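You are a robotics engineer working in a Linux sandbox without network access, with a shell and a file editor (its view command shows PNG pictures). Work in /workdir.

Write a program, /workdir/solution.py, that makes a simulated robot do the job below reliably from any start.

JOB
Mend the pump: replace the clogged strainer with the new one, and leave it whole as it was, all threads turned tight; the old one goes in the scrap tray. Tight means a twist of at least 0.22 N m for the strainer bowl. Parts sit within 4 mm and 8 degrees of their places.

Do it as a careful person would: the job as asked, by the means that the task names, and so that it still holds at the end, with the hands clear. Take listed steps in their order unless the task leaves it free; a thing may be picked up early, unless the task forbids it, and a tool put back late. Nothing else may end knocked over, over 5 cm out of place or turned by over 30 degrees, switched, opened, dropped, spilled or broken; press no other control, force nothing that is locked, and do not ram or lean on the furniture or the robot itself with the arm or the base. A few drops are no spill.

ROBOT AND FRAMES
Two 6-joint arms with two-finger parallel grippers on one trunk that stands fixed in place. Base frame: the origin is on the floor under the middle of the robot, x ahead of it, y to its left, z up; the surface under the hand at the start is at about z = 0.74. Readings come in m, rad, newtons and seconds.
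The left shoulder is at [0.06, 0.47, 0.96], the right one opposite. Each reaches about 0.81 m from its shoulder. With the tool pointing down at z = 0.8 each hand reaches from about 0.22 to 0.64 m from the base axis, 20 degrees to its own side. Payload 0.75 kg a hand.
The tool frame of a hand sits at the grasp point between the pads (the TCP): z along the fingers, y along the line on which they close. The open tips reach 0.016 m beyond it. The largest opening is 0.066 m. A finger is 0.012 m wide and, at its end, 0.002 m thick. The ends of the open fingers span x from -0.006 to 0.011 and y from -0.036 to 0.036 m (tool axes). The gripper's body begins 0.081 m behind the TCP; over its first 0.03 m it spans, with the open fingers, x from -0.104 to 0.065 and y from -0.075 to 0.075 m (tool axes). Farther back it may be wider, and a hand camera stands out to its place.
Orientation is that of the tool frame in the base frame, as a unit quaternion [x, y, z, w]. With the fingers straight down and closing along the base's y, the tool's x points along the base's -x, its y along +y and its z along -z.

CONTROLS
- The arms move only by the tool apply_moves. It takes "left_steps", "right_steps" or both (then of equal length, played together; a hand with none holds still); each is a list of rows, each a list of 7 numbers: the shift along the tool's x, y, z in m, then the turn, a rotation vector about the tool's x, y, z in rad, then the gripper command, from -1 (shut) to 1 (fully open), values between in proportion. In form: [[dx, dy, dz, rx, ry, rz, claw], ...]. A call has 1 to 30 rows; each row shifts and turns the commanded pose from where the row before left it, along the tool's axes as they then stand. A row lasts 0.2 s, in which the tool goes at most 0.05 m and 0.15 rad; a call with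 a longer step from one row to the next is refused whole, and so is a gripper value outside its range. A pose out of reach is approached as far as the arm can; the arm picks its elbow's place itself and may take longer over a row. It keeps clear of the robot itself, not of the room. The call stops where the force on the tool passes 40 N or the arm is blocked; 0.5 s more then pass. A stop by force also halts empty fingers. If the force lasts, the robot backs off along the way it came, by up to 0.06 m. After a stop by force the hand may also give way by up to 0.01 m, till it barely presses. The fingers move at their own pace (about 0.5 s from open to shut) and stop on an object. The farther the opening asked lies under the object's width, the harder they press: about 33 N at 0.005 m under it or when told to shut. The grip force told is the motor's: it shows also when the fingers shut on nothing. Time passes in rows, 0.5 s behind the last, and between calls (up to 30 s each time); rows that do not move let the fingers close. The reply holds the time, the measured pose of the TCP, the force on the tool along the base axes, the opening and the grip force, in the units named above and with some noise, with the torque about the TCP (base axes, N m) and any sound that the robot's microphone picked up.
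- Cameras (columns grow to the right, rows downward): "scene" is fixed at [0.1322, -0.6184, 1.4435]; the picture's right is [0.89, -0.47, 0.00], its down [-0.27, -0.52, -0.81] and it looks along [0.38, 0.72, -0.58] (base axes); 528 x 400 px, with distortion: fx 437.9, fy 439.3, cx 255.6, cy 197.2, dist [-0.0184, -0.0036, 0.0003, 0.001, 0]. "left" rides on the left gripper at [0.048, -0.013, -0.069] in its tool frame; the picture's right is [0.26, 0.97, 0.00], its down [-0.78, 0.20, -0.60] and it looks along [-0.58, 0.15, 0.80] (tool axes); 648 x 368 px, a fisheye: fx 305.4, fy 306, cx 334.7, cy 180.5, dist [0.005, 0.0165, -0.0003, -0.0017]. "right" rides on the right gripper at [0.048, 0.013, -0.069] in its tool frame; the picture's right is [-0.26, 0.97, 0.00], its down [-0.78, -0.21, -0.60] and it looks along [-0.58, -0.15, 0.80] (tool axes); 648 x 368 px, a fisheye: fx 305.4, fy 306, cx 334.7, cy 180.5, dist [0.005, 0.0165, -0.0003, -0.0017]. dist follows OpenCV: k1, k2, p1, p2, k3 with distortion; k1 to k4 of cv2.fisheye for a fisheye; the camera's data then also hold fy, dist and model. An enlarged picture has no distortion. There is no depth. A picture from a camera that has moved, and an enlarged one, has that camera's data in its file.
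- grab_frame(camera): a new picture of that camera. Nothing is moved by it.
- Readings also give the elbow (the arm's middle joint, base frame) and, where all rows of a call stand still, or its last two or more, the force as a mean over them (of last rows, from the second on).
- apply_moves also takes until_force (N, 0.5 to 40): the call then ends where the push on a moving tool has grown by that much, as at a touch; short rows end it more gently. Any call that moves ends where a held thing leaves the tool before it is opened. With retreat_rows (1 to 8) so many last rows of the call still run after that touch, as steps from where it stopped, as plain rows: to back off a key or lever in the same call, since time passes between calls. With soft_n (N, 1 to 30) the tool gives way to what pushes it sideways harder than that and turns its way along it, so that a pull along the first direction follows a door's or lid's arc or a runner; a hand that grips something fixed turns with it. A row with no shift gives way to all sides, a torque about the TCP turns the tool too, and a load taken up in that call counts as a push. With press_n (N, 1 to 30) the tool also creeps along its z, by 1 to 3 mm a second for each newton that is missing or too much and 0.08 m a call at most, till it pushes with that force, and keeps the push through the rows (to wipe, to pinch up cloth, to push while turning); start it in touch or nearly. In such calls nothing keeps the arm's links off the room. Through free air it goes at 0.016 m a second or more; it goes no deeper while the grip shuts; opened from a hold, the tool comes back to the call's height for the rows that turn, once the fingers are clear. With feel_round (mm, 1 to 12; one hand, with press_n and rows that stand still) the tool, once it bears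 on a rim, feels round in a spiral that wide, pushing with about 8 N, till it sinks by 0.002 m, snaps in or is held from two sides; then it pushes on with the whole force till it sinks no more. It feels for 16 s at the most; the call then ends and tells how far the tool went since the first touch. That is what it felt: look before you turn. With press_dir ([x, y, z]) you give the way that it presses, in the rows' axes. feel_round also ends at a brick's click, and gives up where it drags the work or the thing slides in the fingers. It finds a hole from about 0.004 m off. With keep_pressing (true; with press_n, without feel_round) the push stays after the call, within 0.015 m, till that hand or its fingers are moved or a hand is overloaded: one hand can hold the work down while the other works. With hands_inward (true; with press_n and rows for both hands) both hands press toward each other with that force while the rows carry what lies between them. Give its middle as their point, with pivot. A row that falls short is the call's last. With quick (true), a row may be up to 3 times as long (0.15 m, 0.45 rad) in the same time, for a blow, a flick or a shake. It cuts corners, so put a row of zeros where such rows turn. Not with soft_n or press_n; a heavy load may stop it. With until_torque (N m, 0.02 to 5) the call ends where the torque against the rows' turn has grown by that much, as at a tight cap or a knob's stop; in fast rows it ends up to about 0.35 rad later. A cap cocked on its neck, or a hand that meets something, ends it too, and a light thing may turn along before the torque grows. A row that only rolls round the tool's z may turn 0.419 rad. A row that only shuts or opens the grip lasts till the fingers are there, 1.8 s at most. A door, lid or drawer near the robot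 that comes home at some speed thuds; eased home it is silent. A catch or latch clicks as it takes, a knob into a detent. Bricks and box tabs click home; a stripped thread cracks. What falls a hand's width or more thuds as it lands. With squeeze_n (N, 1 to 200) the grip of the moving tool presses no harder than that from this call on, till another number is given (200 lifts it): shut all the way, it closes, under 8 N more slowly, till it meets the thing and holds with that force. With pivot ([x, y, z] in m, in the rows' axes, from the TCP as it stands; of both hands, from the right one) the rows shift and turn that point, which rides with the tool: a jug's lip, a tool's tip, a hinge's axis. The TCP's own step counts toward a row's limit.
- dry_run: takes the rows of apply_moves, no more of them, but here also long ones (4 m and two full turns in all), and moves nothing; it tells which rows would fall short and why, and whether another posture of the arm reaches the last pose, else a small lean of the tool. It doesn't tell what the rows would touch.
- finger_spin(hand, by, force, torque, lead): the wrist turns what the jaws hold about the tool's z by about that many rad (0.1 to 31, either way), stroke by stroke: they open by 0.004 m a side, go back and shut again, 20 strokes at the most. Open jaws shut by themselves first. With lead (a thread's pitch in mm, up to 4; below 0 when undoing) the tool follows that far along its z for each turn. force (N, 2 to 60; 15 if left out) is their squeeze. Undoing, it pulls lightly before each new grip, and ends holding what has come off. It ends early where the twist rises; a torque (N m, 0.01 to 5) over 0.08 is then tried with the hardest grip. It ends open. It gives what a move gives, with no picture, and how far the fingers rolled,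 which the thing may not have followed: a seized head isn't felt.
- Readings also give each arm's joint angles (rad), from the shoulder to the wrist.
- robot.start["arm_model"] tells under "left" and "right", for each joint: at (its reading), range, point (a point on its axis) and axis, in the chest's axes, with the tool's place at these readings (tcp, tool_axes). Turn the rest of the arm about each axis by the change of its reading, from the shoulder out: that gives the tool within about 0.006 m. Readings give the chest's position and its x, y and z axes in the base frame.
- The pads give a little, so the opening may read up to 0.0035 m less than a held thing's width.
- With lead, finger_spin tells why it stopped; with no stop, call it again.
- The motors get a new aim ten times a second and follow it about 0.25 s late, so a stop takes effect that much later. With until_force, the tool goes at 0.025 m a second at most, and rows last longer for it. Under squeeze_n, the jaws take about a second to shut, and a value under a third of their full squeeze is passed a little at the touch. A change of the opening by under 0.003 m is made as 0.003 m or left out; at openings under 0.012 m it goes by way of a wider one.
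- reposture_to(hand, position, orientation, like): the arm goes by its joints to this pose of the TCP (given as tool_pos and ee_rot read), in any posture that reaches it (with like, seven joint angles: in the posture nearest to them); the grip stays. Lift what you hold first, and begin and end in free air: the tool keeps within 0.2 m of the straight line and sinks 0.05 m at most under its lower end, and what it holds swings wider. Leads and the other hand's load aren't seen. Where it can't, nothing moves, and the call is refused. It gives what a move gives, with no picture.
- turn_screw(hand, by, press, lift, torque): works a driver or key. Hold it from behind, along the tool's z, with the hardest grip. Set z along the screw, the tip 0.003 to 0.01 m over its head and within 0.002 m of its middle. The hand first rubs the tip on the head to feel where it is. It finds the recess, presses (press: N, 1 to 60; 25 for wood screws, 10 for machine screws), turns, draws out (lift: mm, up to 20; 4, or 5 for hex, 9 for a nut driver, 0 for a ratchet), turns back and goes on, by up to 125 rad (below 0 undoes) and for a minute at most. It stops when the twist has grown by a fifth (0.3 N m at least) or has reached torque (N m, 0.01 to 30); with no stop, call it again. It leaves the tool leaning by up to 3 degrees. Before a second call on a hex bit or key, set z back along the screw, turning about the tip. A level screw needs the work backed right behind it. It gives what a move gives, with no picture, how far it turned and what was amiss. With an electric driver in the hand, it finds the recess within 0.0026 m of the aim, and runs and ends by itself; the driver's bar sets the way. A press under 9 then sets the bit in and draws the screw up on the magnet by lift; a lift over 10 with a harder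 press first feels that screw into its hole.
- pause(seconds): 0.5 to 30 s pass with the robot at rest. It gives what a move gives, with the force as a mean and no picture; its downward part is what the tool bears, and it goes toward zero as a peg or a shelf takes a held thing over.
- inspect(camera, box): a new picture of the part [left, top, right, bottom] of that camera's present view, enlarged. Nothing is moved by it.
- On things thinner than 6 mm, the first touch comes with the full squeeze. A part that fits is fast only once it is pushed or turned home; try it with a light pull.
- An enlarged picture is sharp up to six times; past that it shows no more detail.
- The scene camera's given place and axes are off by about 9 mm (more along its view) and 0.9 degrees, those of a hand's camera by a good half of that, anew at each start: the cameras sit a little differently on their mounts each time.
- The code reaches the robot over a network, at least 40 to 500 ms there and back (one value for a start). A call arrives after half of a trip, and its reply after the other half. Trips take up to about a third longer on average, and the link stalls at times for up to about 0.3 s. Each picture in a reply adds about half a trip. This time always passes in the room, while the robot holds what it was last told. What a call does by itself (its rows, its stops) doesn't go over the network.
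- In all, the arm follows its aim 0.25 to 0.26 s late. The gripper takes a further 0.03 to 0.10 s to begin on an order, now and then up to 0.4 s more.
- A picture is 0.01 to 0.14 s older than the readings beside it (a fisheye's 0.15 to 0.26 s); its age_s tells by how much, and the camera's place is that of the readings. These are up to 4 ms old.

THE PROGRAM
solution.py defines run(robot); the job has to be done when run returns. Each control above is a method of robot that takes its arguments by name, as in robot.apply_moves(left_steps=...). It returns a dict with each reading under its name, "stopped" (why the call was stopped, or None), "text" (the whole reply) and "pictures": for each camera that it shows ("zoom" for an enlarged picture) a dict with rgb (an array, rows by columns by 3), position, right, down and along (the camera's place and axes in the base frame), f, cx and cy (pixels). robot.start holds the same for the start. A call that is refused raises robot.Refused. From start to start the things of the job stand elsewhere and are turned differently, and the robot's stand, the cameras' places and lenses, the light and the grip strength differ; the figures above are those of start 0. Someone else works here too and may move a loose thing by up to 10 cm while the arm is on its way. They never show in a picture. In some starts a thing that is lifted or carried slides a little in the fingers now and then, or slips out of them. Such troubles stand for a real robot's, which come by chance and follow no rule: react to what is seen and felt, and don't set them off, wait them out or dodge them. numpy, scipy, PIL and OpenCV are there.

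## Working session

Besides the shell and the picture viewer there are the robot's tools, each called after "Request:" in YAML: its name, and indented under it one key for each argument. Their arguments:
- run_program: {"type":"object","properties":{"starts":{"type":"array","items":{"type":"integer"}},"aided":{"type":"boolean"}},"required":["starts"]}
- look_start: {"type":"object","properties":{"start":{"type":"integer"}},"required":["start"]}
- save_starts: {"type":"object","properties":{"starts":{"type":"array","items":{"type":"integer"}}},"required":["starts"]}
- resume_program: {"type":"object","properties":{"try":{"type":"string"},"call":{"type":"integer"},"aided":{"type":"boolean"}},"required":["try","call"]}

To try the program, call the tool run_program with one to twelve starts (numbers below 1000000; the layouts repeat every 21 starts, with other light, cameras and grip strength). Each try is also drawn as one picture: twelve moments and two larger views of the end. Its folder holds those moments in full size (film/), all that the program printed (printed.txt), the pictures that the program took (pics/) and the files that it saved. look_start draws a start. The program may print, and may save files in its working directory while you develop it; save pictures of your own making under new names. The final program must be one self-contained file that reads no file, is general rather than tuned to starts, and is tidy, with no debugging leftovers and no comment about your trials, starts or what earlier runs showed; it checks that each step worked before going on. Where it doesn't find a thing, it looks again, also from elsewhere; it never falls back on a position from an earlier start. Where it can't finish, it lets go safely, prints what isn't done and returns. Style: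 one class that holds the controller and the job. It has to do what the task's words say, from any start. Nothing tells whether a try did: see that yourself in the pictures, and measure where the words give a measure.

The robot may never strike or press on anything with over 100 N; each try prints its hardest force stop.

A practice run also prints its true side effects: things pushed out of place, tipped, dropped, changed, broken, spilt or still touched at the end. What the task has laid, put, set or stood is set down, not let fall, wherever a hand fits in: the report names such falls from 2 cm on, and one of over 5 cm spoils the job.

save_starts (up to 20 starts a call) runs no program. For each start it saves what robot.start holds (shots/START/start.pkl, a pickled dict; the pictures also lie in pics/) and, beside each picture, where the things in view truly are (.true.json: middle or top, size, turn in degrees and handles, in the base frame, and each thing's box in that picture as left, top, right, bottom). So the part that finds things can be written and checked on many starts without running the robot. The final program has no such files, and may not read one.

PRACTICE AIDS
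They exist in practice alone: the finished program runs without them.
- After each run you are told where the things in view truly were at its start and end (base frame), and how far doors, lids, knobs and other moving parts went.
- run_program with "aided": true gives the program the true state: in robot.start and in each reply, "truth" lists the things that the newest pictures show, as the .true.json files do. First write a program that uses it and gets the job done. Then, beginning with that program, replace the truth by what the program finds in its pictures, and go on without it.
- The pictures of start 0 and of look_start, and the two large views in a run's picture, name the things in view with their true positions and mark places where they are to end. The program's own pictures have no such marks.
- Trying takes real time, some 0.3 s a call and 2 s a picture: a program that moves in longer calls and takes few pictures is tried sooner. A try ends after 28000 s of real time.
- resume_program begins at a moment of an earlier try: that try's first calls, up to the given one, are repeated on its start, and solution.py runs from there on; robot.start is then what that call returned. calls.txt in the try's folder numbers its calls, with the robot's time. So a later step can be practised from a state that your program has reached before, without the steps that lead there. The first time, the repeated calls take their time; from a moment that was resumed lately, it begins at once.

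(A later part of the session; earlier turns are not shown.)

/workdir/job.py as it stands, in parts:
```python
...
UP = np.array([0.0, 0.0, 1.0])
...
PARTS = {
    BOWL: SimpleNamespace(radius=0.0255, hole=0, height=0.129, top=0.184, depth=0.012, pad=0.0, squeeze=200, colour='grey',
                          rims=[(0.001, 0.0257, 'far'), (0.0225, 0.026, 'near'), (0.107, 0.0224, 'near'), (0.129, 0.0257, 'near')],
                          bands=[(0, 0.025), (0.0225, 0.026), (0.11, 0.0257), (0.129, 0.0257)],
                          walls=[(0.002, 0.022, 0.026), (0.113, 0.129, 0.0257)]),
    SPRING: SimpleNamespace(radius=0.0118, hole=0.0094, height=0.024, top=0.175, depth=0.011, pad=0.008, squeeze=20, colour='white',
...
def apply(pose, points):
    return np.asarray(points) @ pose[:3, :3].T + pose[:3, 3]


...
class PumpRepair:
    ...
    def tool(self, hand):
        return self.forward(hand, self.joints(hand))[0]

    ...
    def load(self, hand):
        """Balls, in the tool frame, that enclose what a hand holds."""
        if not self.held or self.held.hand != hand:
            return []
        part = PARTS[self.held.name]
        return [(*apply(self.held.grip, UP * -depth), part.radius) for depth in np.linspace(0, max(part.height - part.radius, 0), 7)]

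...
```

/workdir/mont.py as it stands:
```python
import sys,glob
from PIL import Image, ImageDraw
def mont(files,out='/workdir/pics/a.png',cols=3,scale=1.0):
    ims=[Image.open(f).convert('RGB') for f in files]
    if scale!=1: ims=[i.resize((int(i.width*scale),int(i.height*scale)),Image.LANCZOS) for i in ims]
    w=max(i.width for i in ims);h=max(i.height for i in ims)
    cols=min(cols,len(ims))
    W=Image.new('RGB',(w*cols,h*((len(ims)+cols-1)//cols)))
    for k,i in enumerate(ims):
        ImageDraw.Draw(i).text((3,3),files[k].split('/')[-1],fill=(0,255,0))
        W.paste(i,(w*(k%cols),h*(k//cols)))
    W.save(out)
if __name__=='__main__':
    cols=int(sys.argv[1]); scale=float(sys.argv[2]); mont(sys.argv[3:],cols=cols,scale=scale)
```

```bash
cd /workdir && cat dv.py dev_rand.py && cut -c1-200 runs/047_start13/log.txt | sed -n 20,200p
```

```text
import sys,pickle,copy,time,traceback
sys.path.insert(0,'/workdir')
import job
from job import *
np.set_printoptions(precision=2,suppress=True,linewidth=200)
TRUE={BOWL:'strainer bowl',DISC:'sealing disc',OLD:'clogged strainer',NEW:'new strainer',SPRING:'spring'}
class Spy:
    def __init__(s,robot,start=None):
        s.r=robot;s.start=start or robot.start;s.n=0;s.truth={};s.Refused=robot.Refused;s.t=0
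    def __getattr__(s,k):
        def f(**a):
            s.n+=1
            r=getattr(s.r,k)(**a);s.t=r.get('time_s',s.t)
            for t in r.get('truth',[]): s.truth[t['name']]=t
            txt=[l for l in r['text'].split('\n') if any(w in l.lower() for w in('sound','heard','stopp','left the','leaves','slip','short'))]
            if r.get('stopped') or txt: print(f'  !! call {s.n} t={s.t} {k}',' | '.join(txt)[:200] or r['stopped'][:200])
            return r
        return f
KEYS=['offsets','command','mount','camera','width','table','table_tint','bare','pump','tray','main','where','fitted','held','busy']
class D(PumpRepair):
    verbose=True
    def __init__(c,robot,resume=None):
        now=robot.start;c.log=[];c.nf=0
        start=pickle.load(open(f'/workdir/runs/{resume}/start.pkl','rb')) if resume else now
        pickle.dump(dict(start),open('start.pkl','wb'))
        PumpRepair.__init__(c,Spy(robot,start))
        if resume:
            c.state.update(now)
            log=pickle.load(open(f'/workdir/runs/{resume}/log.pkl','rb'))
            e=min(reversed(log),key=lambda e:abs(e[0]-now['time_s']));print('resume',e[0],now['time_s'],e[2])
            c.robot.n=e[1]
            for k,v in pickle.loads(e[3]).items(): setattr(c,k,v)
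            if not isinstance(c.rise,dict): c.rise={n:c.rise*(n==BOWL) for n in PARTS}
            c.log=[x for x in log if x[0]<=e[0]]
            if not isinstance(c.shifted,dict): c.shifted={}
            if c.held and not hasattr(c.held,'hold'): c.held.hold=Hold(c.held.hand,c.held.pitch)
    def mark(c,tag):
        c.log.append((c.state['time_s'],c.robot.n,tag,pickle.dumps({k:v for k,v in vars(c).items() if k not in('robot','state','log','nf','views')})))
        pickle.dump(c.log,open('log.pkl','wb'))
        print(f'[{c.robot.n}] t={c.state["time_s"]:.0f} {tag}')
    def fit(c,view,name,pose,reach,spread):
        r=PumpRepair.fit(c,view,name,pose,reach,spread);f=r[0]
        l=np.linalg.inv(view.tool)@f;d=np.linalg.inv(pose)@f
        t=c.robot.truth.get(TRUE[name]);ts=''
        if t: ts=f" true{((f[:3,3]-np.r_[t['centre'][:2],t['foot_top_z'][1]])*1e3).round(1)} tilt {t['tilt']}"
        print(f'    fit#{c.nf} {name} q={r[1]:.2f} c={r[2]:.2f} d={(d[:3,3]*1e3).round(1)} {np.degrees(d[:2,2]).round(1)}{ts}')
        im=view.rgb.copy()
        for p in c.trace(view,name,f)[1]:
            if np.abs(p).max()<5000: cv2.circle(im,tuple(np.round(p*16).astype(int)),28,(0,255,0),-1,cv2.LINE_AA,4)
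        cv2.imwrite(f'fit{c.nf:02d}.jpg',cv2.resize(im[...,::-1],(324,324),interpolation=cv2.INTER_AREA))
        pickle.dump((c.pack(view),name,pose,reach,spread,r,t),open(f'fit{c.nf:02d}.pkl','wb'));c.nf+=1
        return r
    def pack(c,view):
        v=copy.copy(view);v.cache={};v.rgb=cv2.imencode('.jpg',view.rgb,[1,96,cv2.IMWRITE_JPEG_SAMPLING_FACTOR,cv2.IMWRITE_JPEG_SAMPLING_FACTOR_444])[1];return v
    def best_top(c,views,name,heights,grid=GRID):
        r=PumpRepair.best_top(c,views,name,heights,grid);print(f'    top {name} {r[0]*1e3} {r[1]:.2f} n={len(views)}')
        if len(views)<10: pickle.dump(([c.pack(v) for v in views],name,heights,grid[0,0],r,dict(c.robot.truth)),open(f'top{c.robot.n}.pkl','wb'))
        return r
    def best_lying(c,views,name,point,reach):
        r=PumpRepair.best_lying(c,views,name,point,reach);t=c.robot.truth.get(TRUE[name])
        if r[0] is not None: print(f'    lying {name} {r[1]:.2f} {middle_of(name,r[0])*1e3} head {np.degrees(np.arctan2(r[0][1,2],r[0][0,2])):.0f}',t and (t['centre'],t['yaw'],t['tilt']))
        pickle.dump(([c.pack(v) for v in views],name,point,reach,r,dict(c.robot.truth),{k:v for k,v in vars(c).items() if k not in('robot','state','log','views')}),open(f'lie{c.robot.n}.pkl','wb'))
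        return r
    def best_pump(c,views,image):
        r=PumpRepair.best_pump(c,views,image);print(f'    pump {r[0][:3,3]*1e3} {np.degrees(np.arctan2(r[0][1,0],r[0][0,0])):.0f} {r[1]:.2f}');return r
    def top_view(c,views):
        pickle.dump((dict(c.robot.start),[c.pack(v) for v in views],c.offsets,c.camera,c.mount,c.robot.truth),open('survey.pkl','wb'))
        return PumpRepair.top_view(c,views)
    def calibrate(c,hand,views):
        PumpRepair.calibrate(c,hand,views);print('  cal',hand,np.degrees(c.offsets[hand]),c.camera[hand][:3,3]*1e3,c.mount[hand][:3,3]*1e3)
    def st(c,tag,hand=None):
        h=hand or c.main;s=c.state
        print(f'    {tag} t={s["time_s"]:.1f} at {c.tool(h)[:3,3]*1e3} q6={c.joints(h)[5]:.3f} F={s[h+"_contact_force"]} T={s[h+"_wrist_torque"]} op={s[h+"_opening"]} {s[h+"_grasp_force"]}')
    def move(c,hand,*goals,**k):
        r=PumpRepair.move(c,hand,*goals,**k)
        e=(c.tool(hand)[:3,3]-goals[-1][:3,3])*1e3
        if np.abs(e[:2]).max()>3 or abs(e[2])>5: print(f'      move err {e} F={c.state[hand+"_contact_force"]}')
        return r
    def lower(c,hand,goal):
        r=PumpRepair.lower(c,hand,goal)
        if r>0.004: print(f'      lag {r*1e3:.1f}')
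        return r
    def turn_bowl(c,angle,lift):
        r=PumpRepair.turn_bowl(c,angle,lift);c.tw=getattr(c,'tw',[])+[f'{r:.2f}/{(c.tool(c.main)-c.on_cap(c.wound))[2,3]*1e3:.0f}'];return r
    def flush(c):
        print('    tw',' '.join(getattr(c,'tw',[])));c.tw=[]
    def unscrew(c):
        try: return PumpRepair.unscrew(c)
        finally: c.flush()
    def screw_down(c):
        try: return PumpRepair.screw_down(c)
        finally: c.flush()
def wrap(n):
    f=getattr(D,n)
    def g(c,*a,**k):
        c.mark(n+' '+' '.join(str(x) if not isinstance(x,np.ndarray) else str((x[:3,3] if x.ndim==2 else x).round(3).tolist()) for x in a if not isinstance(x,list)))
        return f(c,*a,**k)
    setattr(D,n,g)
for n in ['move_away','set_aside','scrap','refit','pick','put','slide_on','tighten','locate','locate_tray','recover','check_scrap']:
    if hasattr(D,n): wrap(n)
def guard(n):
    f=getattr(D,n)
    def g(c,*a):
        try: return f(c,*a)
        except RuntimeError: raise
        except Exception: print('BUG');traceback.print_exc(file=sys.stdout);raise
    setattr(D,n,g)
for n in ['move_away','calibrate_arm','find_things','set_aside','scrap','refit','tighten','recover','check_scrap','go_home']: guard(n)
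def logged(c,todo=None):
    import contextlib
    with open('log.txt','w') as out, contextlib.redirect_stdout(out):
        if todo: c.todo=todo
        c.run()
    print(''.join(l[:150] for l in open('log.txt') if l.startswith(('  !!','Setb','The','Not','BUG')) or 'Error' in l)[-1000:])
def rest(step,name):
    t=[('set_aside', BOWL), ('set_aside', SPRING), ('set_aside', DISC), ('scrap', OLD),('refit', NEW), ('refit', DISC), ('refit', SPRING), ('refit', BOWL), ('tighten', BOWL), ('check_scrap', OLD)]
    return t[t.index((step,name)):]
def scene(c,p,r=0.1,names=('strainer bowl','paint feed pump')):
    s=c.robot.start['pictures']['scene'];l=np.c_[s['right'],s['down'],s['along']].T@(np.array(p)-s['position'])
    u=l[:2]/l[2]*s['f']+[s['cx'],s['cy']];k=r/l[2]*s['f']
    c.robot.inspect(camera='scene',box=[int(x) for x in(max(0,u[0]-k),max(0,u[1]-k),u[0]+k,u[1]+k)])
    print('      ',[(n,t['centre'],t['yaw'],t['tilt']) for n in names for t in [c.robot.truth[n]]])
import sys,io,contextlib
sys.path.insert(0,'/workdir')
from dv import *
class X(D):
    def follow(c,hand,path):
        h=c.held
        if h and h.hand==hand and h.name not in c.fitted and not c.setbacks and h.name not in c.did and len(path)>5 and c.todo[0][0]!='move_away':
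            if c.rng.uniform()<len(path)*c.rate:
                c.did.add(h.name);k=c.rng.integers(2,len(path));D.follow(c,hand,path[:k])
                print('  INJECT drop',h.name,middle_of(h.name,c.tool(hand)@h.grip).round(3).tolist())
                c.set_width(hand,c.gape);c.robot.pause(seconds=1);c.set_width(hand,0.0,PARTS[h.name].squeeze)
                path=path[k-1:]
        return D.follow(c,hand,path)
def run(robot):
    out=open('log.txt','w',buffering=1)
    with contextlib.redirect_stdout(out):
        c=X(robot);c.did=set();c.rate=0.007;c.rng=np.random.default_rng(int(robot.start['left_tool_pos'][0]*1e4)+1)
        c.run()
    print(''.join(l[:110] for l in open('log.txt') if l.startswith(('  INJ','Setb','The b','Not','BUG')) or 'Error' in l)[-1500:])
    fit#8 sealing disc q=1.00 c=0.97 d=[ 1.3 -0.7  1. ] [-0. -0.] true[-0.5  0.5 -1. ] tilt 0
[196] t=517 scrap old strainer
    fit#9 old strainer q=0.95 c=0.96 d=[0.7 0.2 0. ] [ 0. -0.] true[ 0.4  0.8 -1.9] tilt 0
  INJECT drop old strainer [0.42, 0.3, 0.882]
Setback: the old strainer slipped out of the fingers.
[207] t=546 recover 
[209] t=549 locate old strainer
    top old strainer [420.42 300.77 879.  ] 0.62 n=2
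    top old strainer [417.42 299.77 887.  ] 0.57 n=2
[215] t=560 scrap old strainer
    fit#10 old strainer q=0.94 c=0.92 d=[0.2 0.5 0.1] [ 0. -0.] true[ 0.6  0.2 -1.8] tilt 0
[222] t=580 put [0.328, -0.048, 0.814] red
    fit#11 old strainer q=0.96 c=0.96 d=[-0.6  0.2 -0.1] [-0.1 -0.2] true[ 2.2 -0.7 -1.8] tilt 1
      move err [ 2.71  1.06 -6.27] F=[5.5, -9.7, -1.8]
      move err [ 4.57 -1.66  4.79] F=[5.6, -9.3, 1.7]
      move err [ 4.56 -1.63  7.85] F=[-12.9, 24.2, -0.9]
      lag 6.9
      move err [ 4.64  0.36 -1.49] F=[-1.3, 4.6, -1.4]
    fit#12 old strainer q=0.95 c=0.97 d=[3.4 1.  0.2] [0. 0.] true[ 2.3 -0.4 -1.6] tilt 0
[235] t=606 refit new strainer
[235] t=606 locate new strainer left
    top new strainer [510.  40. 810.] 0.92 n=1
[238] t=614 pick new strainer Hold(hand='left', pitch=0.3, at_foot=False)
    fit#13 new strainer q=0.99 c=0.97 d=[ 1.4  0.1 -2.1] [-0.  0.] true[ 1.1  1.2 -2.1] tilt 0
      move err [3.23 0.62 2.22] F=[12.1, -12.9, -1.8]
      move err [4.12 0.85 2.69] F=[-5.3, 5.2, -0.9]
      move err [ 3.4  -0.32  2.56] F=[-4.1, 2.5, -0.7]
[248] t=634 put [0.352, 0.216, 0.81] bench
    fit#14 new strainer q=0.97 c=0.96 d=[0.3 0.5 0.7] [-0.2  0.3] true[-0.   0.2 -1.9] tilt 0
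    fit#15 new strainer q=0.99 c=0.97 d=[ 4.3 -0.6  0.1] [ 0. -0.] true[ 0.2 -0.3 -1.7] tilt 0
[260] t=658 locate new strainer left
    top new strainer [356.18 214.7  810.  ] 0.92 n=1
[264] t=670 pick new strainer Hold(hand='left', pitch=0.0, at_foot=False)
    fit#16 new strainer q=0.98 c=0.97 d=[-0.4  0.2 -1.8] [-0.  0.] true[ 0.2  0.1 -1.8] tilt 0
      move err [ 3.07 -0.46  0.07] F=[2.6, -1.6, 1.6]
[272] t=687 slide_on new strainer
    fit#17 new strainer q=0.92 c=0.96 d=[0.3 0.4 0.5] [-0.1  0.1] true[-0.2 -0.2 -1.9] tilt 0
    fit#18 new strainer q=0.92 c=0.47 d=[ 0.4  0.3 -0.4] [0.6 0. ] true[ 0.3  0.2 -2.2] tilt 0
    fit#19 new strainer q=0.86 c=0.91 d=[ 0.3  0.  -0.3] [ 0. -0.] true[ 0.9  1.1 -2.2] tilt 0
[296] t=732 refit sealing disc
[296] t=732 locate sealing disc left
    top sealing disc [304.46 519.5  752.  ] 0.85 n=1
[300] t=744 pick sealing disc Hold(hand='left', pitch=0.0, at_foot=False)
    fit#20 sealing disc q=1.00 c=0.97 d=[ 0.9 -0.2 -0.9] [-0. -0.] true[-0.6  0.5 -0.9] tilt 0
[309] t=763 slide_on sealing disc
    fit#21 sealing disc q=1.00 c=0.72 d=[-0.9  0.3  0.1] [-0.1 -0. ] true[ 0.9  0.5 -2. ] tilt 1
    fit#22 sealing disc q=0.98 c=0.80 d=[ 0.1  0.3 -0.1] [ 0.6 -0.1] true[ 0.2  0.4 -2. ] tilt 0
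    fit#23 sealing disc q=0.98 c=0.95 d=[ 0.6  0.1 -0.3] [-0.  0.] true[ 0.2  1.1 -2.1] tilt 0
[324] t=794 refit spring
[324] t=794 locate spring left
    top spring [320.25 343.26 764.  ] 0.80 n=1
[327] t=802 pick spring Hold(hand='left', pitch=0.0, at_foot=False)
    fit#24 spring q=0.83 c=0.56 d=[ 0.2  0.7 -2.6] [-0. -0.] true[-0.   1.3 -2.6] tilt 0
[338] t=824 slide_on spring
  INJECT drop spring [0.421, 0.301, 0.947]
Setback: the spring slipped out of the fingers.
[343] t=839 recover 
[345] t=842 locate spring
    top spring [418.62 299.22 915.  ] 0.67 n=2
    top spring [435.62 267.22 935.  ] 0.44 n=2
[351] t=854 refit spring
    fit#25 spring q=0.75 c=0.75 d=[ 0.4 -1.2 -2.9] [-0. -0.] true[ 1.   0.  -4.8] tilt 0
[358] t=869 slide_on spring
    fit#26 spring q=0.91 c=0.70 d=[-0.6  0.6  1.7] [-0.2  0. ] true[ 1.3  0.4 -3.2] tilt 1
    fit#27 spring q=0.82 c=0.48 d=[ 0.4  1.6 -0.6] [-0. -0.] true[ 1.8  0.8 -3.8] tilt 1
    fit#28 spring q=0.77 c=0.65 d=[-0.5  0.6  0.2] [ 0. -0.] true[ 0.4  1.  -1.6] tilt 0
[371] t=888 refit bowl
[371] t=888 locate bowl left
    top bowl [383.7  440.56 869.  ] 0.70 n=1
[374] t=896 pick bowl Hold(hand='left', pitch=0.0, at_foot=False)
    fit#29 bowl q=0.78 c=0.97 d=[ 0.2 -0.6 -1.3] [-0. -0.] true[-1.4  1.  -1.3] tilt 0
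[383] t=915 slide_on bowl
    fit#30 bowl q=0.97 c=0.97 d=[0.7 0.5 0.1] [0.2 0.1] true[ 0.7 -0.3 -1.8] tilt 0
      move err [3.4  0.23 7.59] F=[4.8, -1.6, 11.6]
      move err [3.09 0.6  7.74] F=[5.5, -2.3, 10.9]
      lag 6.7
      move err [1.45 0.78 7.27] F=[5.3, -2.7, 10.3]
      move err [1.91 0.87 8.11] F=[-3.0, 1.8, 8.4]
      lag 7.1
      move err [3.75 0.35 7.9 ] F=[2.8, -0.6, 9.4]
      move err [3.1  0.65 8.32] F=[0.5, 1.2, 7.7]
      lag 7.3
    fit#31 bowl q=0.97 c=0.97 d=[1.3 0.6 0.5] [4.3 0.2] true[ 2.6 -1.5 -2.8] tilt 3
Setback: the bowl did not go home on the rod.
[410] t=975 recover 
[411] t=977 refit bowl
[411] t=977 slide_on bowl
    fit#32 bowl q=0.91 c=0.97 d=[-0.   0.7  0. ] [-0.   0.1] true[ 0.9 -0.  -2. ] tilt 1
      move err [2.95 0.72 7.43] F=[7.1, -3.7, 12.2]
      move err [3.19 0.59 8.19] F=[5.5, -3.6, 11.1]
      lag 7.2
      move err [3.64 0.45 7.49] F=[10.0, -3.5, 12.3]
      move err [ 3.79 -0.02  7.99] F=[0.1, 0.1, 9.6]
      lag 7.0
      move err [1.97 1.19 6.94] F=[3.0, -1.9, 10.2]
      move err [3.21 0.56 8.07] F=[2.5, -1.0, 11.0]
      lag 7.1
    fit#33 bowl q=0.97 c=0.97 d=[1.  0.8 0.5] [3.5 0. ] true[ 2.3 -0.9 -2.9] tilt 3
Setback: the bowl did not go home on the rod.
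[440] t=1034 recover 
[441] t=1036 refit bowl
[441] t=1036 slide_on bowl
    fit#34 bowl q=0.97 c=0.97 d=[-0.   0.7 -0.1] [-0.3 -0. ] true[ 0.1 -0.1 -1.7] tilt 1
      move err [2.23 1.06 5.76] F=[-1.1, 0.2, 5.5]
      lag 4.8
      move err [ 3.88 -0.   13.79] F=[0.2, 0.4, 17.4]
      move err [ 4.16 -0.03 15.13] F=[0.5, 0.7, 17.8]
      lag 14.1
      move err [ 5.81 -1.16 14.93] F=[5.2, -1.3, 15.7]
      move err [ 5.92 -0.79 15.42] F=[1.0, -0.4, 16.8]
      lag 14.4
      move err [ 4.87 -0.22 13.84] F=[1.9, -0.3, 13.6]
      move err [ 5.24 -0.34 14.9 ] F=[-2.6, 0.8, 13.9]
      lag 13.9
    fit#35 bowl q=0.97 c=0.97 d=[ 1.9  0.6 -5.2] [ 5.8 -0.3] true[ 3.4 -1.7 -3.4] tilt 4
Setback: the bowl did not go home on the rod.
[470] t=1096 recover 
[471] t=1099 put [0.384, 0.44, 0.869] bench
    fit#36 bowl q=0.95 c=0.97 d=[ 0.2  0.3 -0.1] [ 0.1 -0.1] true[-0.8 -0.7 -2. ] tilt 1
    fit#37 bowl q=0.77 c=0.97 d=[-1.   2.3  0.5] [-0.  0.] true[-0.7  0.5 -1.3] tilt 0
[483] t=1122 refit bowl
[483] t=1122 locate bowl left
    top bowl [384.32 442.46 869.  ] 0.71 n=1
[487] t=1131 pick bowl Hold(hand='left', pitch=0.15, at_foot=False)
    fit#38 bowl q=0.87 c=0.97 d=[ 0.3 -0.1 -1.6] [ 0. -0.] true[-0.4  0.3 -1.6] tilt 0
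[495] t=1149 put [0.384, 0.44, 0.869] bench
    fit#39 bowl q=1.00 c=0.97 d=[-1.3  0.6  0.1] [0.2 0. ] true[-0.1 -0.5 -1.5] tilt 0
    fit#40 bowl q=0.84 c=0.97 d=[1.1 1.3 0.4] [0. 0.] true[-0.6  0.1 -1.4] tilt 0
[506] t=1164 locate bowl left
    top bowl [385.35 441.13 869.  ] 0.71 n=1
[509] t=1171 pick bowl Hold(hand='left', pitch=0.0, at_foot=False)
    fit#41 bowl q=0.78 c=0.97 d=[-0.5 -0.1 -1.1] [-0. -0.] true[-1.1  0.3 -1.1] tilt 0
[519] t=1192 slide_on bowl
    fit#42 bowl q=0.84 c=0.97 d=[0.1 0.4 0.3] [-0.1 -0. ] true[-0.1 -0.7 -2.3] tilt 1
      move err [ 0.46 -1.46  8.59] F=[2.9, -1.3, 10.0]
      move err [ 1.18 -0.26  9.3 ] F=[3.5, -2.4, 11.8]
      lag 8.3
      move err [ 1.43 -0.82  8.39] F=[6.1, -3.0, 12.0]
      move err [ 1.6  -0.03  9.59] F=[4.1, -1.9, 11.1]
      lag 8.6
      move err [3.21 0.89 9.29] F=[7.2, -2.6, 13.3]
      move err [2.56 0.52 9.54] F=[4.0, -1.9, 11.4]
      lag 8.5
    fit#43 bowl q=0.97 c=0.97 d=[1.7 0.3 0.1] [4.3 0.3] true[ 2.8 -1.5 -3.4] tilt 3
Setback: the bowl did not go home on the rod.
[540] t=1234 recover 
[541] t=1236 refit bowl
[541] t=1236 slide_on bowl
    fit#44 bowl q=0.98 c=0.97 d=[ 1.8  0.2 -0.2] [ 0.6 -0.1] true[ 1.1 -0.7 -2.7] tilt 1
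      move err [ 3.37 -0.38  7.76] F=[5.5, -1.2, 8.8]
      move err [2.96 1.59 7.94] F=[-0.1, 2.3, 9.1]
      move err [3.22 0.7  9.02] F=[-1.9, 2.2, 5.8]
      lag 8.0
      move err [4.89 0.82 7.85] F=[7.2, -2.5, 9.5]
      move err [3.43 0.33 8.49] F=[2.5, -1.9, 10.0]
      lag 7.5
      move err [3.71 1.77 6.83] F=[1.7, -0.6, 9.6]
      move err [4.53 0.65 8.22] F=[2.0, 0.2, 8.5]
      lag 7.2
    fit#45 bowl q=0.98 c=0.97 d=[1.  0.1 0.5] [3.2 0.2] true[ 2.4 -1.4 -2.1] tilt 2
Setback: the bowl did not go home on the rod.
[569] t=1292 recover 
[570] t=1295 refit bowl
[570] t=1295 slide_on bowl
    fit#46 bowl q=0.91 c=0.97 d=[-0.   0.2 -0.2] [-0.4  0. ] true[-0.5 -0.3 -2.1] tilt 1
      move err [ 2.35 -0.22  7.33] F=[6.8, -2.2, 10.0]
      move err [ 3.78 -0.28  8.47] F=[6.7, -3.1, 10.9]
      lag 7.5
      move err [ 2.91 -0.14  9.25] F=[5.5, -1.6, 12.8]
      move err [ 2.46 -0.37  9.86] F=[1.8, -1.1, 10.0]
      lag 8.9
      move err [2.06 0.27 9.71] F=[-2.1, 1.6, 6.6]
      move err [ 3.01  0.2  10.29] F=[5.7, -1.6, 14.2]
      lag 9.3
    fit#47 bowl q=0.78 c=0.97 d=[ 2.2  0.4 -0.3] [ 5.3 -0.2] true[ 5.1 -1.9 -5. ] tilt 5
    fit#48 bowl q=0.42 c=0.97 d=[-2.1 -0.9  0.8] [3.9 0.1] true[  0.6  -1.3 -17. ] tilt 5
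    fit#49 bowl q=0.92 c=0.97 d=[0.9 0.3 7.5] [-4.8  0.4] true[ 5.  -2.2 -4.5] tilt 5
Setback: the bowl did not go home on the rod.
[588] t=1327 recover 
[589] t=1330 put [0.384, 0.44, 0.869] bench
[593] t=1342 put [0.32, 0.344, 0.869] bench
```

```bash
cd /workdir && cut -c1-200 runs/047_start13/log.txt | sed -n 200,270p; ls runs/047_start13/film; python3 mont.py 4 1 runs/047_start13/fit2[3-9].jpg runs/047_start13/fit3[0-5].jpg runs/047_start13/fit4[7-9].jpg
```

```text
[593] t=1342 put [0.32, 0.344, 0.869] bench
[596] t=1350 put [0.304, 0.52, 0.869] bench
[599] t=1357 put [0.336, 0.232, 0.869] bench
[604] t=1376 put [0.4, 0.536, 0.869] bench
[609] t=1392 refit bowl
[609] t=1392 slide_on bowl
    fit#50 bowl q=0.77 c=0.97 d=[ 0.6  1.1 -7.2] [ 3.  -0.6] true[ 2.5 -2.  -3.6] tilt 4
    fit#51 bowl q=0.53 c=0.97 d=[1.7 0.7 3.5] [-0.6  0.1] true[ 3.4 -3.  -5.9] tilt 4
    fit#52 bowl q=0.50 c=0.97 d=[0.6 0.  0.9] [-5.8  0. ] true[ 2.3 -3.2 -2.6] tilt 4
    fit#53 bowl q=0.35 c=0.97 d=[-0.9  1.4 -3.5] [ 5.  -0.1] true[ 2.  -1.5 -6.9] tilt 4
      move err [ 2.38 -0.96  8.73] F=[1.0, 0.2, 5.9]
      move err [ 2.84 -0.54 10.08] F=[8.7, -2.8, 12.5]
      lag 9.1
      move err [ 1.92 -0.76  9.96] F=[4.4, -3.0, 11.9]
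      move err [ 2.04 -0.85 11.28] F=[4.4, -2.3, 13.3]
      lag 10.3
      move err [ 2.75 -0.46  9.26] F=[7.2, -5.3, 12.9]
      move err [ 3.46 -1.46 10.65] F=[2.0, 0.8, 11.3]
      lag 9.7
    fit#54 bowl q=0.68 c=0.97 d=[ 2.3  0.4 -0.4] [ 5.2 -0. ] true[ 4.1 -2.4 -4.2] tilt 4
    fit#55 bowl q=0.61 c=0.97 d=[4.3 0.6 9.4] [-0.  -0.1] true[ 5.6 -3.  -7.3] tilt 4
    fit#56 bowl q=0.61 c=0.97 d=[ 0.5 -0.1  8.1] [-3.2  0. ] true[ 3.4 -2.7 -3. ] tilt 4
    fit#57 bowl q=0.44 c=0.97 d=[4.  0.6 0.1] [ 1.5 -0.1] true[ 5.5 -2.8 -9.9] tilt 4
Setback: the bowl did not go home on the rod.
[629] t=1436 recover 
[630] t=1439 refit bowl
[630] t=1439 slide_on bowl
    fit#58 bowl q=0.92 c=0.97 d=[-0.1  0.2  0.3] [0.8 0.1] true[ 0.7 -1.1 -2.2] tilt 1
      move err [3.   1.37 7.52] F=[0.5, 1.1, 6.6]
      move err [3.34 1.27 8.66] F=[-3.2, 1.3, 4.4]
      lag 7.7
      move err [4.2  1.11 8.09] F=[5.8, -2.5, 6.2]
      move err [ 4.56 -0.05  9.32] F=[4.2, -1.0, 8.3]
      lag 8.3
      move err [3.64 0.58 7.73] F=[3.3, -0.7, 4.3]
      move err [4.29 0.09 9.63] F=[0.8, 0.5, 5.2]
      lag 8.6
    fit#59 bowl q=0.77 c=0.97 d=[ 2.1  0.3 -1.2] [1.5 0.3] true[ 3.1 -1.6 -4.1] tilt 3
    fit#60 bowl q=0.34 c=0.97 d=[4.9 0.8 8.6] [-3.3 -0.1] true[ 5.6 -2.4 -7.2] tilt 3
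    fit#61 bowl q=0.40 c=0.97 d=[-1.  -0.5  8.5] [-3.9  0.1] true[ 1.3 -1.8 -1.5] tilt 3
    fit#62 bowl q=0.25 c=0.97 d=[4.  0.5 0.6] [ 0.9 -0.2] true[ 4.7 -2.1 -8.5] tilt 3
Setback: the bowl did not go home on the rod.
[657] t=1493 recover 
[658] t=1496 refit bowl
[658] t=1496 slide_on bowl
    fit#63 bowl q=0.79 c=0.97 d=[ 0.3  0.5 -2.4] [ 0.2 -0.2] true[ 1.7 -1.8 -3. ] tilt 3
    fit#64 bowl q=0.52 c=0.97 d=[1.6 1.6 8.9] [-2.3 -0.3] true[ 3.3 -1.5 -4.7] tilt 3
    fit#65 bowl q=0.11 c=0.97 d=[-0.8 -0.3  6.7] [-0.7 -0. ] true[ 1.5 -2.8 -0.9] tilt 3
    fit#66 bowl q=0.40 c=0.97 d=[-0.9  1.3  2.8] [ 4.6 -0.2] true[ 0.4 -0.5 -5. ] tilt 3
  !! call 664 t=1504.7 apply_moves heard: thud
      move err [ 3.48 -0.45  8.62] F=[2.1, 1.1, 6.3]
      move err [ 3.22 -0.43  9.85] F=[7.7, -2.7, 10.4]
      lag 8.8
      move err [ 2.29 -1.31  8.74] F=[3.6, -1.6, 9.8]
      move err [ 2.54 -1.1   9.7 ] F=[4.1, -1.1, 8.4]
      lag 8.7
      move err [ 1.82 -0.21  9.31] F=[6.6, -1.1, 12.4]
      move err [ 2.06 -0.22  9.95] F=[6.5, -2.7, 12.4]
      lag 8.9
    fit#67 bowl q=0.67 c=0.97 d=[ 2.1  1.2 -1.6] [ 1.6 -0.2] true[ 5.9 -2.  -5.6] tilt 4
    fit#68 bowl q=0.45 c=0.97 d=[4.2 1.  9.4] [-0.7 -0.1] true[ 7.3 -3.1 -7.5] tilt 4
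    fit#69 bowl q=0.77 c=0.97 d=[-1.4 -0.2  7.9] [-4.4  0. ] true[ 3.3 -2.5 -3. ] tilt 4
    fit#70 bowl q=0.18 c=0.97 d=[ 3.9  1.1 -1.4] [-3.4  0.1] true[  7.6  -3.  -11.5] tilt 4
Setback: the bowl did not go home on the rod.
[679] t=1534 put [0.272, 0.424, 0.869] bench
[683] t=1546 put [0.416, 0.184, 0.869] bench
[688] t=1565 put [0.32, 0.12, 0.869] bench
[691] t=1571 put [0.256, 0.28, 0.869] bench
[695] t=1581 put [0.496, 0.184, 0.869] bench
Not done: refit (bowl), tighten (bowl), check scrap (old strainer).
00_0s.png
01_44s.png
02_114s.png
03_173s.png
04_250s.png
05_391s.png
06_542s.png
07_824s.png
08_965s.png
09_1129s.png
10_1391s.png
11_1614s.png
```

View /workdir/pics/a.png

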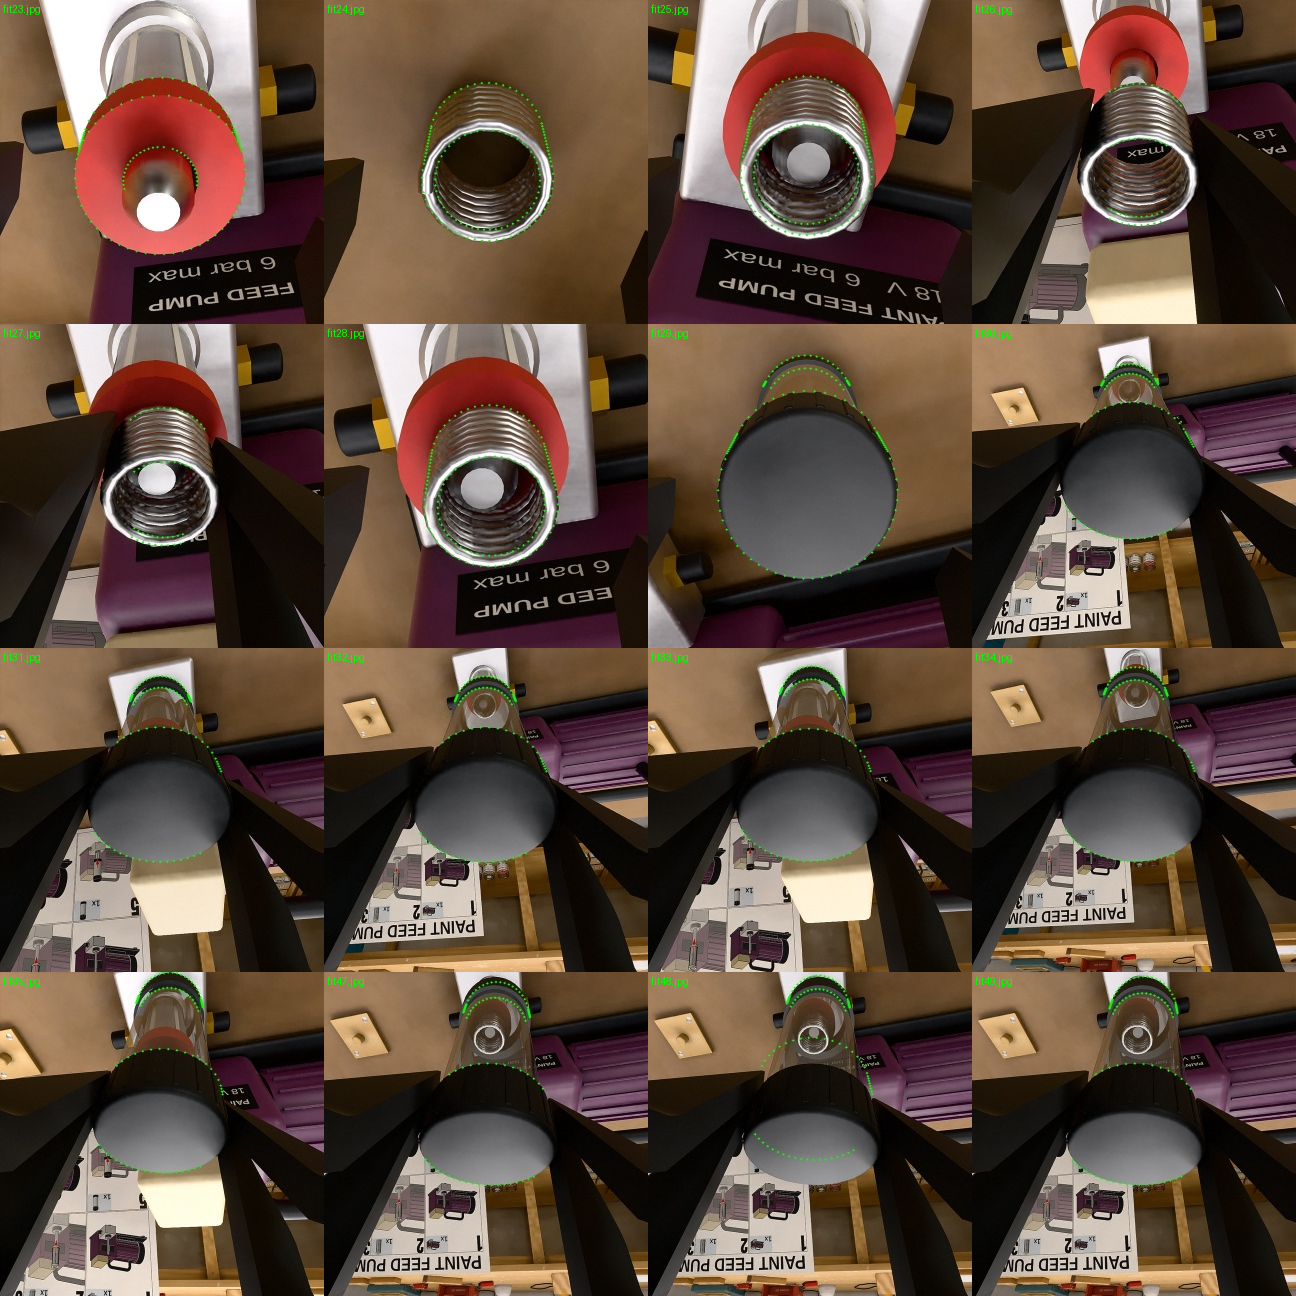

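```bash
cd /workdir && cat t26.py; cat > t30.py <<'E'
import pickle,sys,numpy as np
sys.path.insert(0,'/workdir')
from dv import *
for i in [3,25,28,30,31,32,33,35,42,43,45,47,54,59,67]:
    v,name,pose,reach,spread,r,t=pickle.load(open(f'runs/047_start13/fit{i:02d}.pkl','rb'))
    foot=apply(r[0],UP*-PARTS[name].height)
    print(i,name,t['centre'],t['foot_top_z'],t['tilt'],'fit top',r[0][:3,3]*1e3,'foot',foot*1e3,'axis',r[0][:3,2]*57.3,'tool',v.tool[:3,2]*57.3)
E
python3 t30.py; head -20 runs/047_start13/log.txt | cut -c1-160; grep -n "truly\|true" runs/047_start13/printed.txt | head
```

```text
import pickle,glob,sys,numpy as np
sys.path.insert(0,'/workdir')
from job import *
np.set_printoptions(precision=1,suppress=True,linewidth=200)
for f in sys.argv[1:]:
    v,name,pose,reach,spread,r,t=pickle.load(open(f,'rb'))
    print(f[-20:],name,r[0][:3,3]*1e3,np.degrees(r[0][:2,2]),t and (t['centre'],t['foot_top_z'],t['tilt']))
3 spring [0.419, 0.3, 0.903] [0.891, 0.915] 0 fit top [419.16 301.1  913.51] foot [419.16 301.1  889.51] axis [-0.   0.  57.3] tool [  0.26   0.11 -57.3 ]
25 spring [0.42, 0.3, 0.903] [0.891, 0.915] 0 fit top [420.95 300.01 910.22] foot [420.95 300.01 886.22] axis [-0.  -0.  57.3] tool [  0.92   0.07 -57.29]
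28 spring [0.42, 0.301, 0.903] [0.891, 0.915] 0 fit top [420.43 301.96 913.37] foot [420.43 301.96 889.37] axis [ 0.  -0.  57.3] tool [  0.88   1.   -57.28]
30 bowl [0.42, 0.301, 1.003] [0.938, 1.067] 0 fit top [ 420.67  300.73 1065.2 ] foot [420.82 301.67 936.2 ] axis [-0.07 -0.41 57.3 ] tool [  0.7    0.83 -57.29]
31 bowl [0.42, 0.302, 0.874] [0.809, 0.94] 3 fit top [422.63 300.52 937.16] foot [416.97 304.38 808.34] axis [ 2.51 -1.72 57.22] tool [  2.13   0.54 -57.26]
32 bowl [0.418, 0.301, 1.001] [0.937, 1.066] 1 fit top [ 418.87  300.98 1063.97] foot [419.15 302.37 934.97] axis [-0.12 -0.62 57.3 ] tool [  4.76  -0.49 -57.1 ]
33 bowl [0.419, 0.302, 0.874] [0.809, 0.94] 3 fit top [421.32 301.1  937.12] foot [416.83 304.66 808.25] axis [ 1.99 -1.58 57.24] tool [  5.83  -0.98 -56.99]
35 bowl [0.42, 0.301, 0.875] [0.809, 0.941] 4 fit top [423.42 299.35 937.63] foot [416.62 304.77 808.92] axis [ 3.02 -2.41 57.17] tool [  9.64  -2.76 -56.42]
42 bowl [0.422, 0.302, 1.002] [0.937, 1.067] 1 fit top [ 421.88  301.34 1064.66] foot [422.4  302.75 935.67] axis [-0.23 -0.63 57.3 ] tool [  0.41   1.31 -57.28]
43 bowl [0.421, 0.304, 0.956] [0.89, 1.022] 3 fit top [ 423.82  302.45 1018.61] foot [418.76 306.6  889.78] axis [ 2.24 -1.84 57.23] tool [  1.98   0.94 -57.26]
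45 bowl [0.419, 0.302, 0.874] [0.809, 0.939] 2 fit top [421.41 300.64 936.9 ] foot [417.88 303.83 807.99] axis [ 1.57 -1.42 57.26] tool [  6.18  -0.97 -56.96]
47 bowl [0.419, 0.302, 0.957] [0.89, 1.024] 5 fit top [ 424.1   300.08 1019.05] foot [417.39 306.16 890.36] axis [ 2.98 -2.7  57.16] tool [  9.09  -1.9  -56.54]
54 bowl [0.419, 0.303, 0.956] [0.89, 1.023] 4 fit top [ 423.08  300.58 1018.75] foot [416.88 305.42 889.99] axis [ 2.75 -2.15 57.19] tool [ 17.66  -6.29 -54.15]
59 bowl [0.419, 0.301, 0.874] [0.809, 0.94] 3 fit top [422.11 299.35 935.9 ] foot [422.14 300.56 806.91] axis [-0.01 -0.54 57.3 ] tool [ 22.26  -8.39 -52.13]
67 bowl [0.418, 0.304, 0.957] [0.89, 1.023] 4 fit top [ 423.89  301.96 1017.42] foot [424.74 304.18 888.44] axis [-0.38 -0.98 57.29] tool [ 23.93  -8.97 -51.29]
  cal left [-1.04  0.09  0.14  2.39 -0.08 -2.13] [ 43.97 -12.09 -68.05] [ 47.61 -11.94 -69.25]
  cal right [-1.87  0.09 -0.07  4.33  0.51  3.79] [ 48.11  13.24 -68.41] [ 47.99  13.4  -69.  ]
    pump [420. 300. 740.] 1 0.30
    top new strainer [510.  38. 810.] 0.83 n=24
[86] t=218 set_aside bowl
    fit#0 bowl q=0.90 c=0.97 d=[-0.1  0.6 -1.2] [-0. -0.] true[ 0.1  0.6 -1.2] tilt 0
    tw -0.03/-0 0.03/-0 -0.00/0 0.04/0 0.02/-1 0.03/-1 0.08/-1 0.06/-1 0.06/-0 0.06/-1 0.05/-0 0.15/-0 -0.05/-0 -0.00/-1 0.05/-1 -0.06/-0 0.04/-0 0.11/-1 -0.02/
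[144] t=409 put [0.384, 0.44, 0.869] bench
    fit#1 bowl q=1.00 c=0.97 d=[-1.1  0.5  0.1] [-0.6  0.4] true[-1.1  1.4 -1.4] tilt 1
    fit#2 bowl q=0.77 c=0.97 d=[-0.1 -0.6 -0. ] [-0. -0.] true[-1.3  0.5 -1.2] tilt 0
[156] t=431 set_aside spring
    fit#3 spring q=0.88 c=0.64 d=[-1.1  0.  -0.3] [-0.  0.] true[ 0.2  1.1 -1.5] tilt 0
[165] t=451 put [0.32, 0.344, 0.764] bench
    fit#4 spring q=0.84 c=0.69 d=[ 0.2  0.8 -1.7] [-1. -0.] true[ 0.2  0.4 -2.8] tilt 0
    fit#5 spring q=0.81 c=0.58 d=[ 0.8 -0.   0.4] [0. 0.] true[-0.7  1.3 -0.8] tilt 0
[177] t=473 set_aside sealing disc
    fit#6 sealing disc q=1.00 c=0.96 d=[-0.5  0.1 -0.8] [-0. -0.] true[ 0.7  0.9 -2. ] tilt 0
[184] t=492 put [0.304, 0.52, 0.752] bench
    fit#7 sealing disc q=0.98 c=0.95 d=[-0.1  0.3  0.1] [-0.2 -0. ] true[-0.9 -0.  -1.3] tilt 1
    fit#8 sealing disc q=1.00 c=0.97 d=[ 1.3 -0.7  1. ] [-0. -0.] true[-0.5  0.5 -1. ] tilt 0
```

```bash
cd /workdir && ls -d runs/*start13 runs/*start34 2>/dev/null; grep -l "did not go home" runs/*/log.txt runs/*/printed.txt | xargs grep -c "did not go home" ; echo; for f in runs/0[2-4]*/log.txt; do n=$(awk '/slide_on bowl/{f=1;next} /^\[/{f=0} f&&/lag/{c++} END{print c+0}' $f); k=$(grep -c "slide_on bowl" $f); [ $k -gt 0 ] && echo -n "$(dirname $f | cut -c6-):$k/$n  "; done
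```

```text
runs/018_start13
runs/031_start13
runs/032_start13
runs/047_start13
runs/028_start7/log.txt:6
runs/032_start13/log.txt:1
runs/032_start7/log.txt:1
runs/037_start15/log.txt:1
runs/038_start1/log.txt:2
runs/043_start5/log.txt:1
runs/047_start13/log.txt:9
runs/026_start0/printed.txt:6
runs/028_start7/printed.txt:6
runs/031_start13/printed.txt:2
runs/032_start13/printed.txt:1
runs/032_start7/printed.txt:1
runs/037_start15/printed.txt:1
runs/038_start1/printed.txt:2
runs/043_start5/printed.txt:1
runs/047_start13/printed.txt:9

028_start10:1/0  028_start11:1/0  028_start12:1/0  028_start5:1/0  028_start7:5/0  028_start8:1/0  028_start9:1/0  032_start13:2/0  032_start14:1/0  032_start7:2/0  036_start5:1/0  037_start15:2/0  037_start16:1/0  037_start17:1/0  037_start18:1/0  037_start19:1/0  037_start6:1/0  038_start1:3/0  039_start1:1/0  040_start16:2/0  040_start17:5/0  040_start18:2/1  041_start17:1/0  043_start3:1/0  043_start5:1/0  044_start7:1/0  045_start4:1/0  047_start10:1/0  047_start11:2/0  047_start12:1/0  047_start13:9/28  
```

```bash
cd /workdir && for r in 032_start13 032_start7 037_start15 038_start1 043_start5; do echo == $r; grep -B9 -m1 "did not go home" runs/$r/log.txt | cut -c1-130; done; echo == 031; grep -B6 -m2 "did not go home" runs/031_start13/printed.txt | cut -c1-130; echo; grep -A6 "slide_on bowl" runs/032_start13/log.txt | cut -c1-130; cat > t31.py <<'E'
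import pickle,sys,numpy as np
sys.path.insert(0,'/workdir')
from dv import *
for e in pickle.load(open(f'runs/{sys.argv[1]}/log.pkl','rb')):
    if e[2].startswith('slide_on'):
        s=pickle.loads(e[3]);print(e[1],e[2],s['pump'][:3,3]*1e3,s['held'].grip[:3,3]*1e3)
E
python3 t31.py 047_start13
```

```text
== 032_start13
[470] t=1173 locate bowl left
    top bowl [384.23 440.09 869.  ] 0.70 n=1
[473] t=1181 pick bowl left 0.0
    fit#42 bowl q=0.88 c=0.97 d=[-0.2  0.1 -1.9] [-0. -0.] true[ 0.1  1.3 -1.9] tilt 0
[480] t=1197 slide_on bowl
    fit#43 bowl q=0.96 c=0.97 d=[-0.4  0.8 -1.2] [-3.1 -0.3] true[ 0.2  1.4 -4. ] tilt 0
      move err [1.88 0.06 8.05] F=[4.4, -2.6, 11.3]
      move err [ 2.16 -0.52  9.03] F=[-1.8, 1.0, 9.1]
    fit#44 bowl q=0.88 c=0.97 d=[1.3 0.4 0.8] [4.6 0.4] true[ 3.9 -0.5 -4.3] tilt 3
Trying again: the bowl did not go home on the rod.
== 032_start7
    fit#39 bowl q=0.48 c=0.97 d=[2.4 2.5 4.6] [-0.4 -0. ] true[10.6  0.8 -8.9] tilt 1
    fit#40 bowl q=0.23 c=0.97 d=[1.3 1.8 7. ] [-4.1 -0.3] true[10.2  0.1 -0.9] tilt 1
    fit#41 bowl q=0.36 c=0.97 d=[0.  1.9 5.6] [ 4.7 -0. ] true[ 7.7  2.9 -2. ] tilt 1
      move err [ 1.17 -0.51  8.18] F=[8.9, -7.7, 14.0]
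      move err [ 0.78 -0.82  9.02] F=[-1.2, 2.2, 5.2]
    fit#42 bowl q=0.74 c=0.97 d=[ 0.3 -0.2  1.2] [2.9 0.1] true[ 8.2 -0.9  0.2] tilt 2
    fit#43 bowl q=0.47 c=0.97 d=[-0.7 -0.7 -0. ] [1.6 0. ] true[  7.1  -0.5 -14. ] tilt 2
    fit#44 bowl q=0.28 c=0.97 d=[-0.1  1.4  9. ] [-2.9 -0.2] true[10.1 -0.5  0.9] tilt 2
    fit#45 bowl q=0.53 c=0.97 d=[0.1 1.1 3.3] [ 2.2 -0.1] true[ 8.5  0.7 -4.7] tilt 2
Trying again: the bowl did not go home on the rod.
== 037_start15
[414] t=1044 locate bowl left
    top bowl [446.24 279.04 869.  ] 0.66 n=1
[417] t=1052 pick bowl left 0.0
    fit#40 bowl q=0.75 c=0.97 d=[ 0.7  0.6 -2.1] [-0. -0.] true[11.2  0.2 -2.1] tilt 0
[426] t=1071 slide_on bowl
    fit#41 bowl q=0.92 c=0.97 d=[ 0.7  0.3 -0.3] [ 0.2 -0.1] true[10.5  2.3 -4.9] tilt 4
      move err [-2.24 -0.5   8.35] F=[13.9, -11.3, 15.4]
      move err [-1.44 -0.44  9.37] F=[0.1, 0.2, 4.9]
    fit#42 bowl q=0.93 c=0.97 d=[ 0.6  0.2 -0. ] [ 1.5 -0.1] true[12.9  0.6 -3.4] tilt 0
Setback: the bowl did not go home on the rod.
== 038_start1
    top bowl [381.94 329.26 869.  ] 0.72 n=1
[515] t=1413 pick bowl left 0.0
    fit#24 bowl q=0.88 c=0.97 d=[-0.1 -0.1  0.5] [-0.  0.] true[-1.1  0.2  0.5] tilt 0
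[523] t=1432 slide_on bowl
    fit#25 bowl q=0.78 c=0.97 d=[-1.3 -1.2 -6.4] [-0.3 -0.1] true[-4.2  0.7  7.2] tilt 1
    fit#26 bowl q=0.95 c=0.97 d=[0.6 0.1 0.7] [0.2 0.3] true[-1.9  0.7  1.2] tilt 1
      move err [ 2.02 -1.86  7.72] F=[6.6, -3.6, 12.0]
      move err [ 2.27 -2.05  8.49] F=[0.2, 0.1, 8.3]
    fit#27 bowl q=0.92 c=0.97 d=[0.3 0.  0. ] [1.5 0.1] true[-2.  -0.   1.2] tilt 0
Setback: the bowl did not go home on the rod.
== 043_start5
      move err [ 0.87 -2.24 10.08] F=[8.9, -7.5, 15.3]
      lag 9.1
      move err [ 0.46 -1.19  9.08] F=[0.8, -0.9, 5.1]
      move err [ 0.92 -0.92 10.09] F=[3.2, -2.8, 10.2]
      lag 9.1
      move err [-0.31 -1.59  8.79] F=[10.0, -6.6, 12.5]
      move err [-0.36 -1.55  9.94] F=[5.1, -4.1, 10.5]
      lag 8.9
    fit#20 new strainer q=0.97 c=0.96 d=[1.8 0.6 0.5] [4.5 0.1] true[-4.3 -0.3 -2. ] tilt 5
Setback: the new strainer did not go home on the rod.
== 031
Trying again: the new strainer did not go home on the rod.
Trying again: the bowl did not go home on the rod.

[480] t=1197 slide_on bowl
    fit#43 bowl q=0.96 c=0.97 d=[-0.4  0.8 -1.2] [-3.1 -0.3] true[ 0.2  1.4 -4. ] tilt 0
      move err [1.88 0.06 8.05] F=[4.4, -2.6, 11.3]
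      move err [ 2.16 -0.52  9.03] F=[-1.8, 1.0, 9.1]
    fit#44 bowl q=0.88 c=0.97 d=[1.3 0.4 0.8] [4.6 0.4] true[ 3.9 -0.5 -4.3] tilt 3
Trying again: the bowl did not go home on the rod.
[493] t=1225 back_off 
--
[494] t=1228 slide_on bowl
    fit#45 bowl q=0.96 c=0.97 d=[-0.1  1.1 -0. ] [0.3 0.3] true[ 1.6  0.7 -2.8] tilt 0
    fit#46 bowl q=0.98 c=0.97 d=[ 0.3  1.1 -0.3] [0.4 0.1] true[ 0.7  1.2 -2.5] tilt 0
    fit#47 bowl q=0.91 c=0.97 d=[ 0.4 -0.5  0.2] [0. 0.] true[ 1.1  0.6 -2.4] tilt 0
[520] t=1274 tighten bowl
    fit#48 bowl q=0.93 c=0.97 d=[ 0.1 -0.2  0.3] [0. 0.] true[ 0.9  1.  -2.4] tilt 0
    tw 0.09/-0 0.10/0 0.07/0 0.05/1 0.05/1 0.08/1 -0.03/1 0.08/-0 -0.03/0 0.09/-0 0.10/0 0.08/-0 0.07/-0 0.00/-0 0.06/-0 0.00/-1 0
272 slide_on new strainer [420.62 301.22 738.16] [ -0.11   0.49 -11.07]
309 slide_on sealing disc [420.62 301.22 738.16] [0.37 0.04 7.77]
338 slide_on spring [420.62 301.22 738.16] [ 1.23 -1.69 -2.63]
358 slide_on spring [420.62 301.22 738.16] [-0.1  -0.42 -2.3 ]
383 slide_on bowl [420.62 301.22 738.16] [ -0.41   0.28 -12.36]
411 slide_on bowl [420.62 301.22 738.16] [ -2.43   0.61 -12.94]
441 slide_on bowl [420.62 301.22 738.16] [ -3.48   0.79 -13.38]
519 slide_on bowl [420.62 301.22 738.16] [ -1.88   0.28 -12.08]
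541 slide_on bowl [420.62 301.22 738.16] [ -3.65   0.31 -12.43]
570 slide_on bowl [420.62 301.22 738.16] [ -6.55   0.05 -12.5 ]
609 slide_on bowl [420.62 301.22 738.16] [ -8.72   0.14 -12.23]
630 slide_on bowl [420.62 301.22 738.16] [-9.61  0.32 -3.95]
658 slide_on bowl [420.62 301.22 738.16] [-11.13   0.25  -2.39]
```

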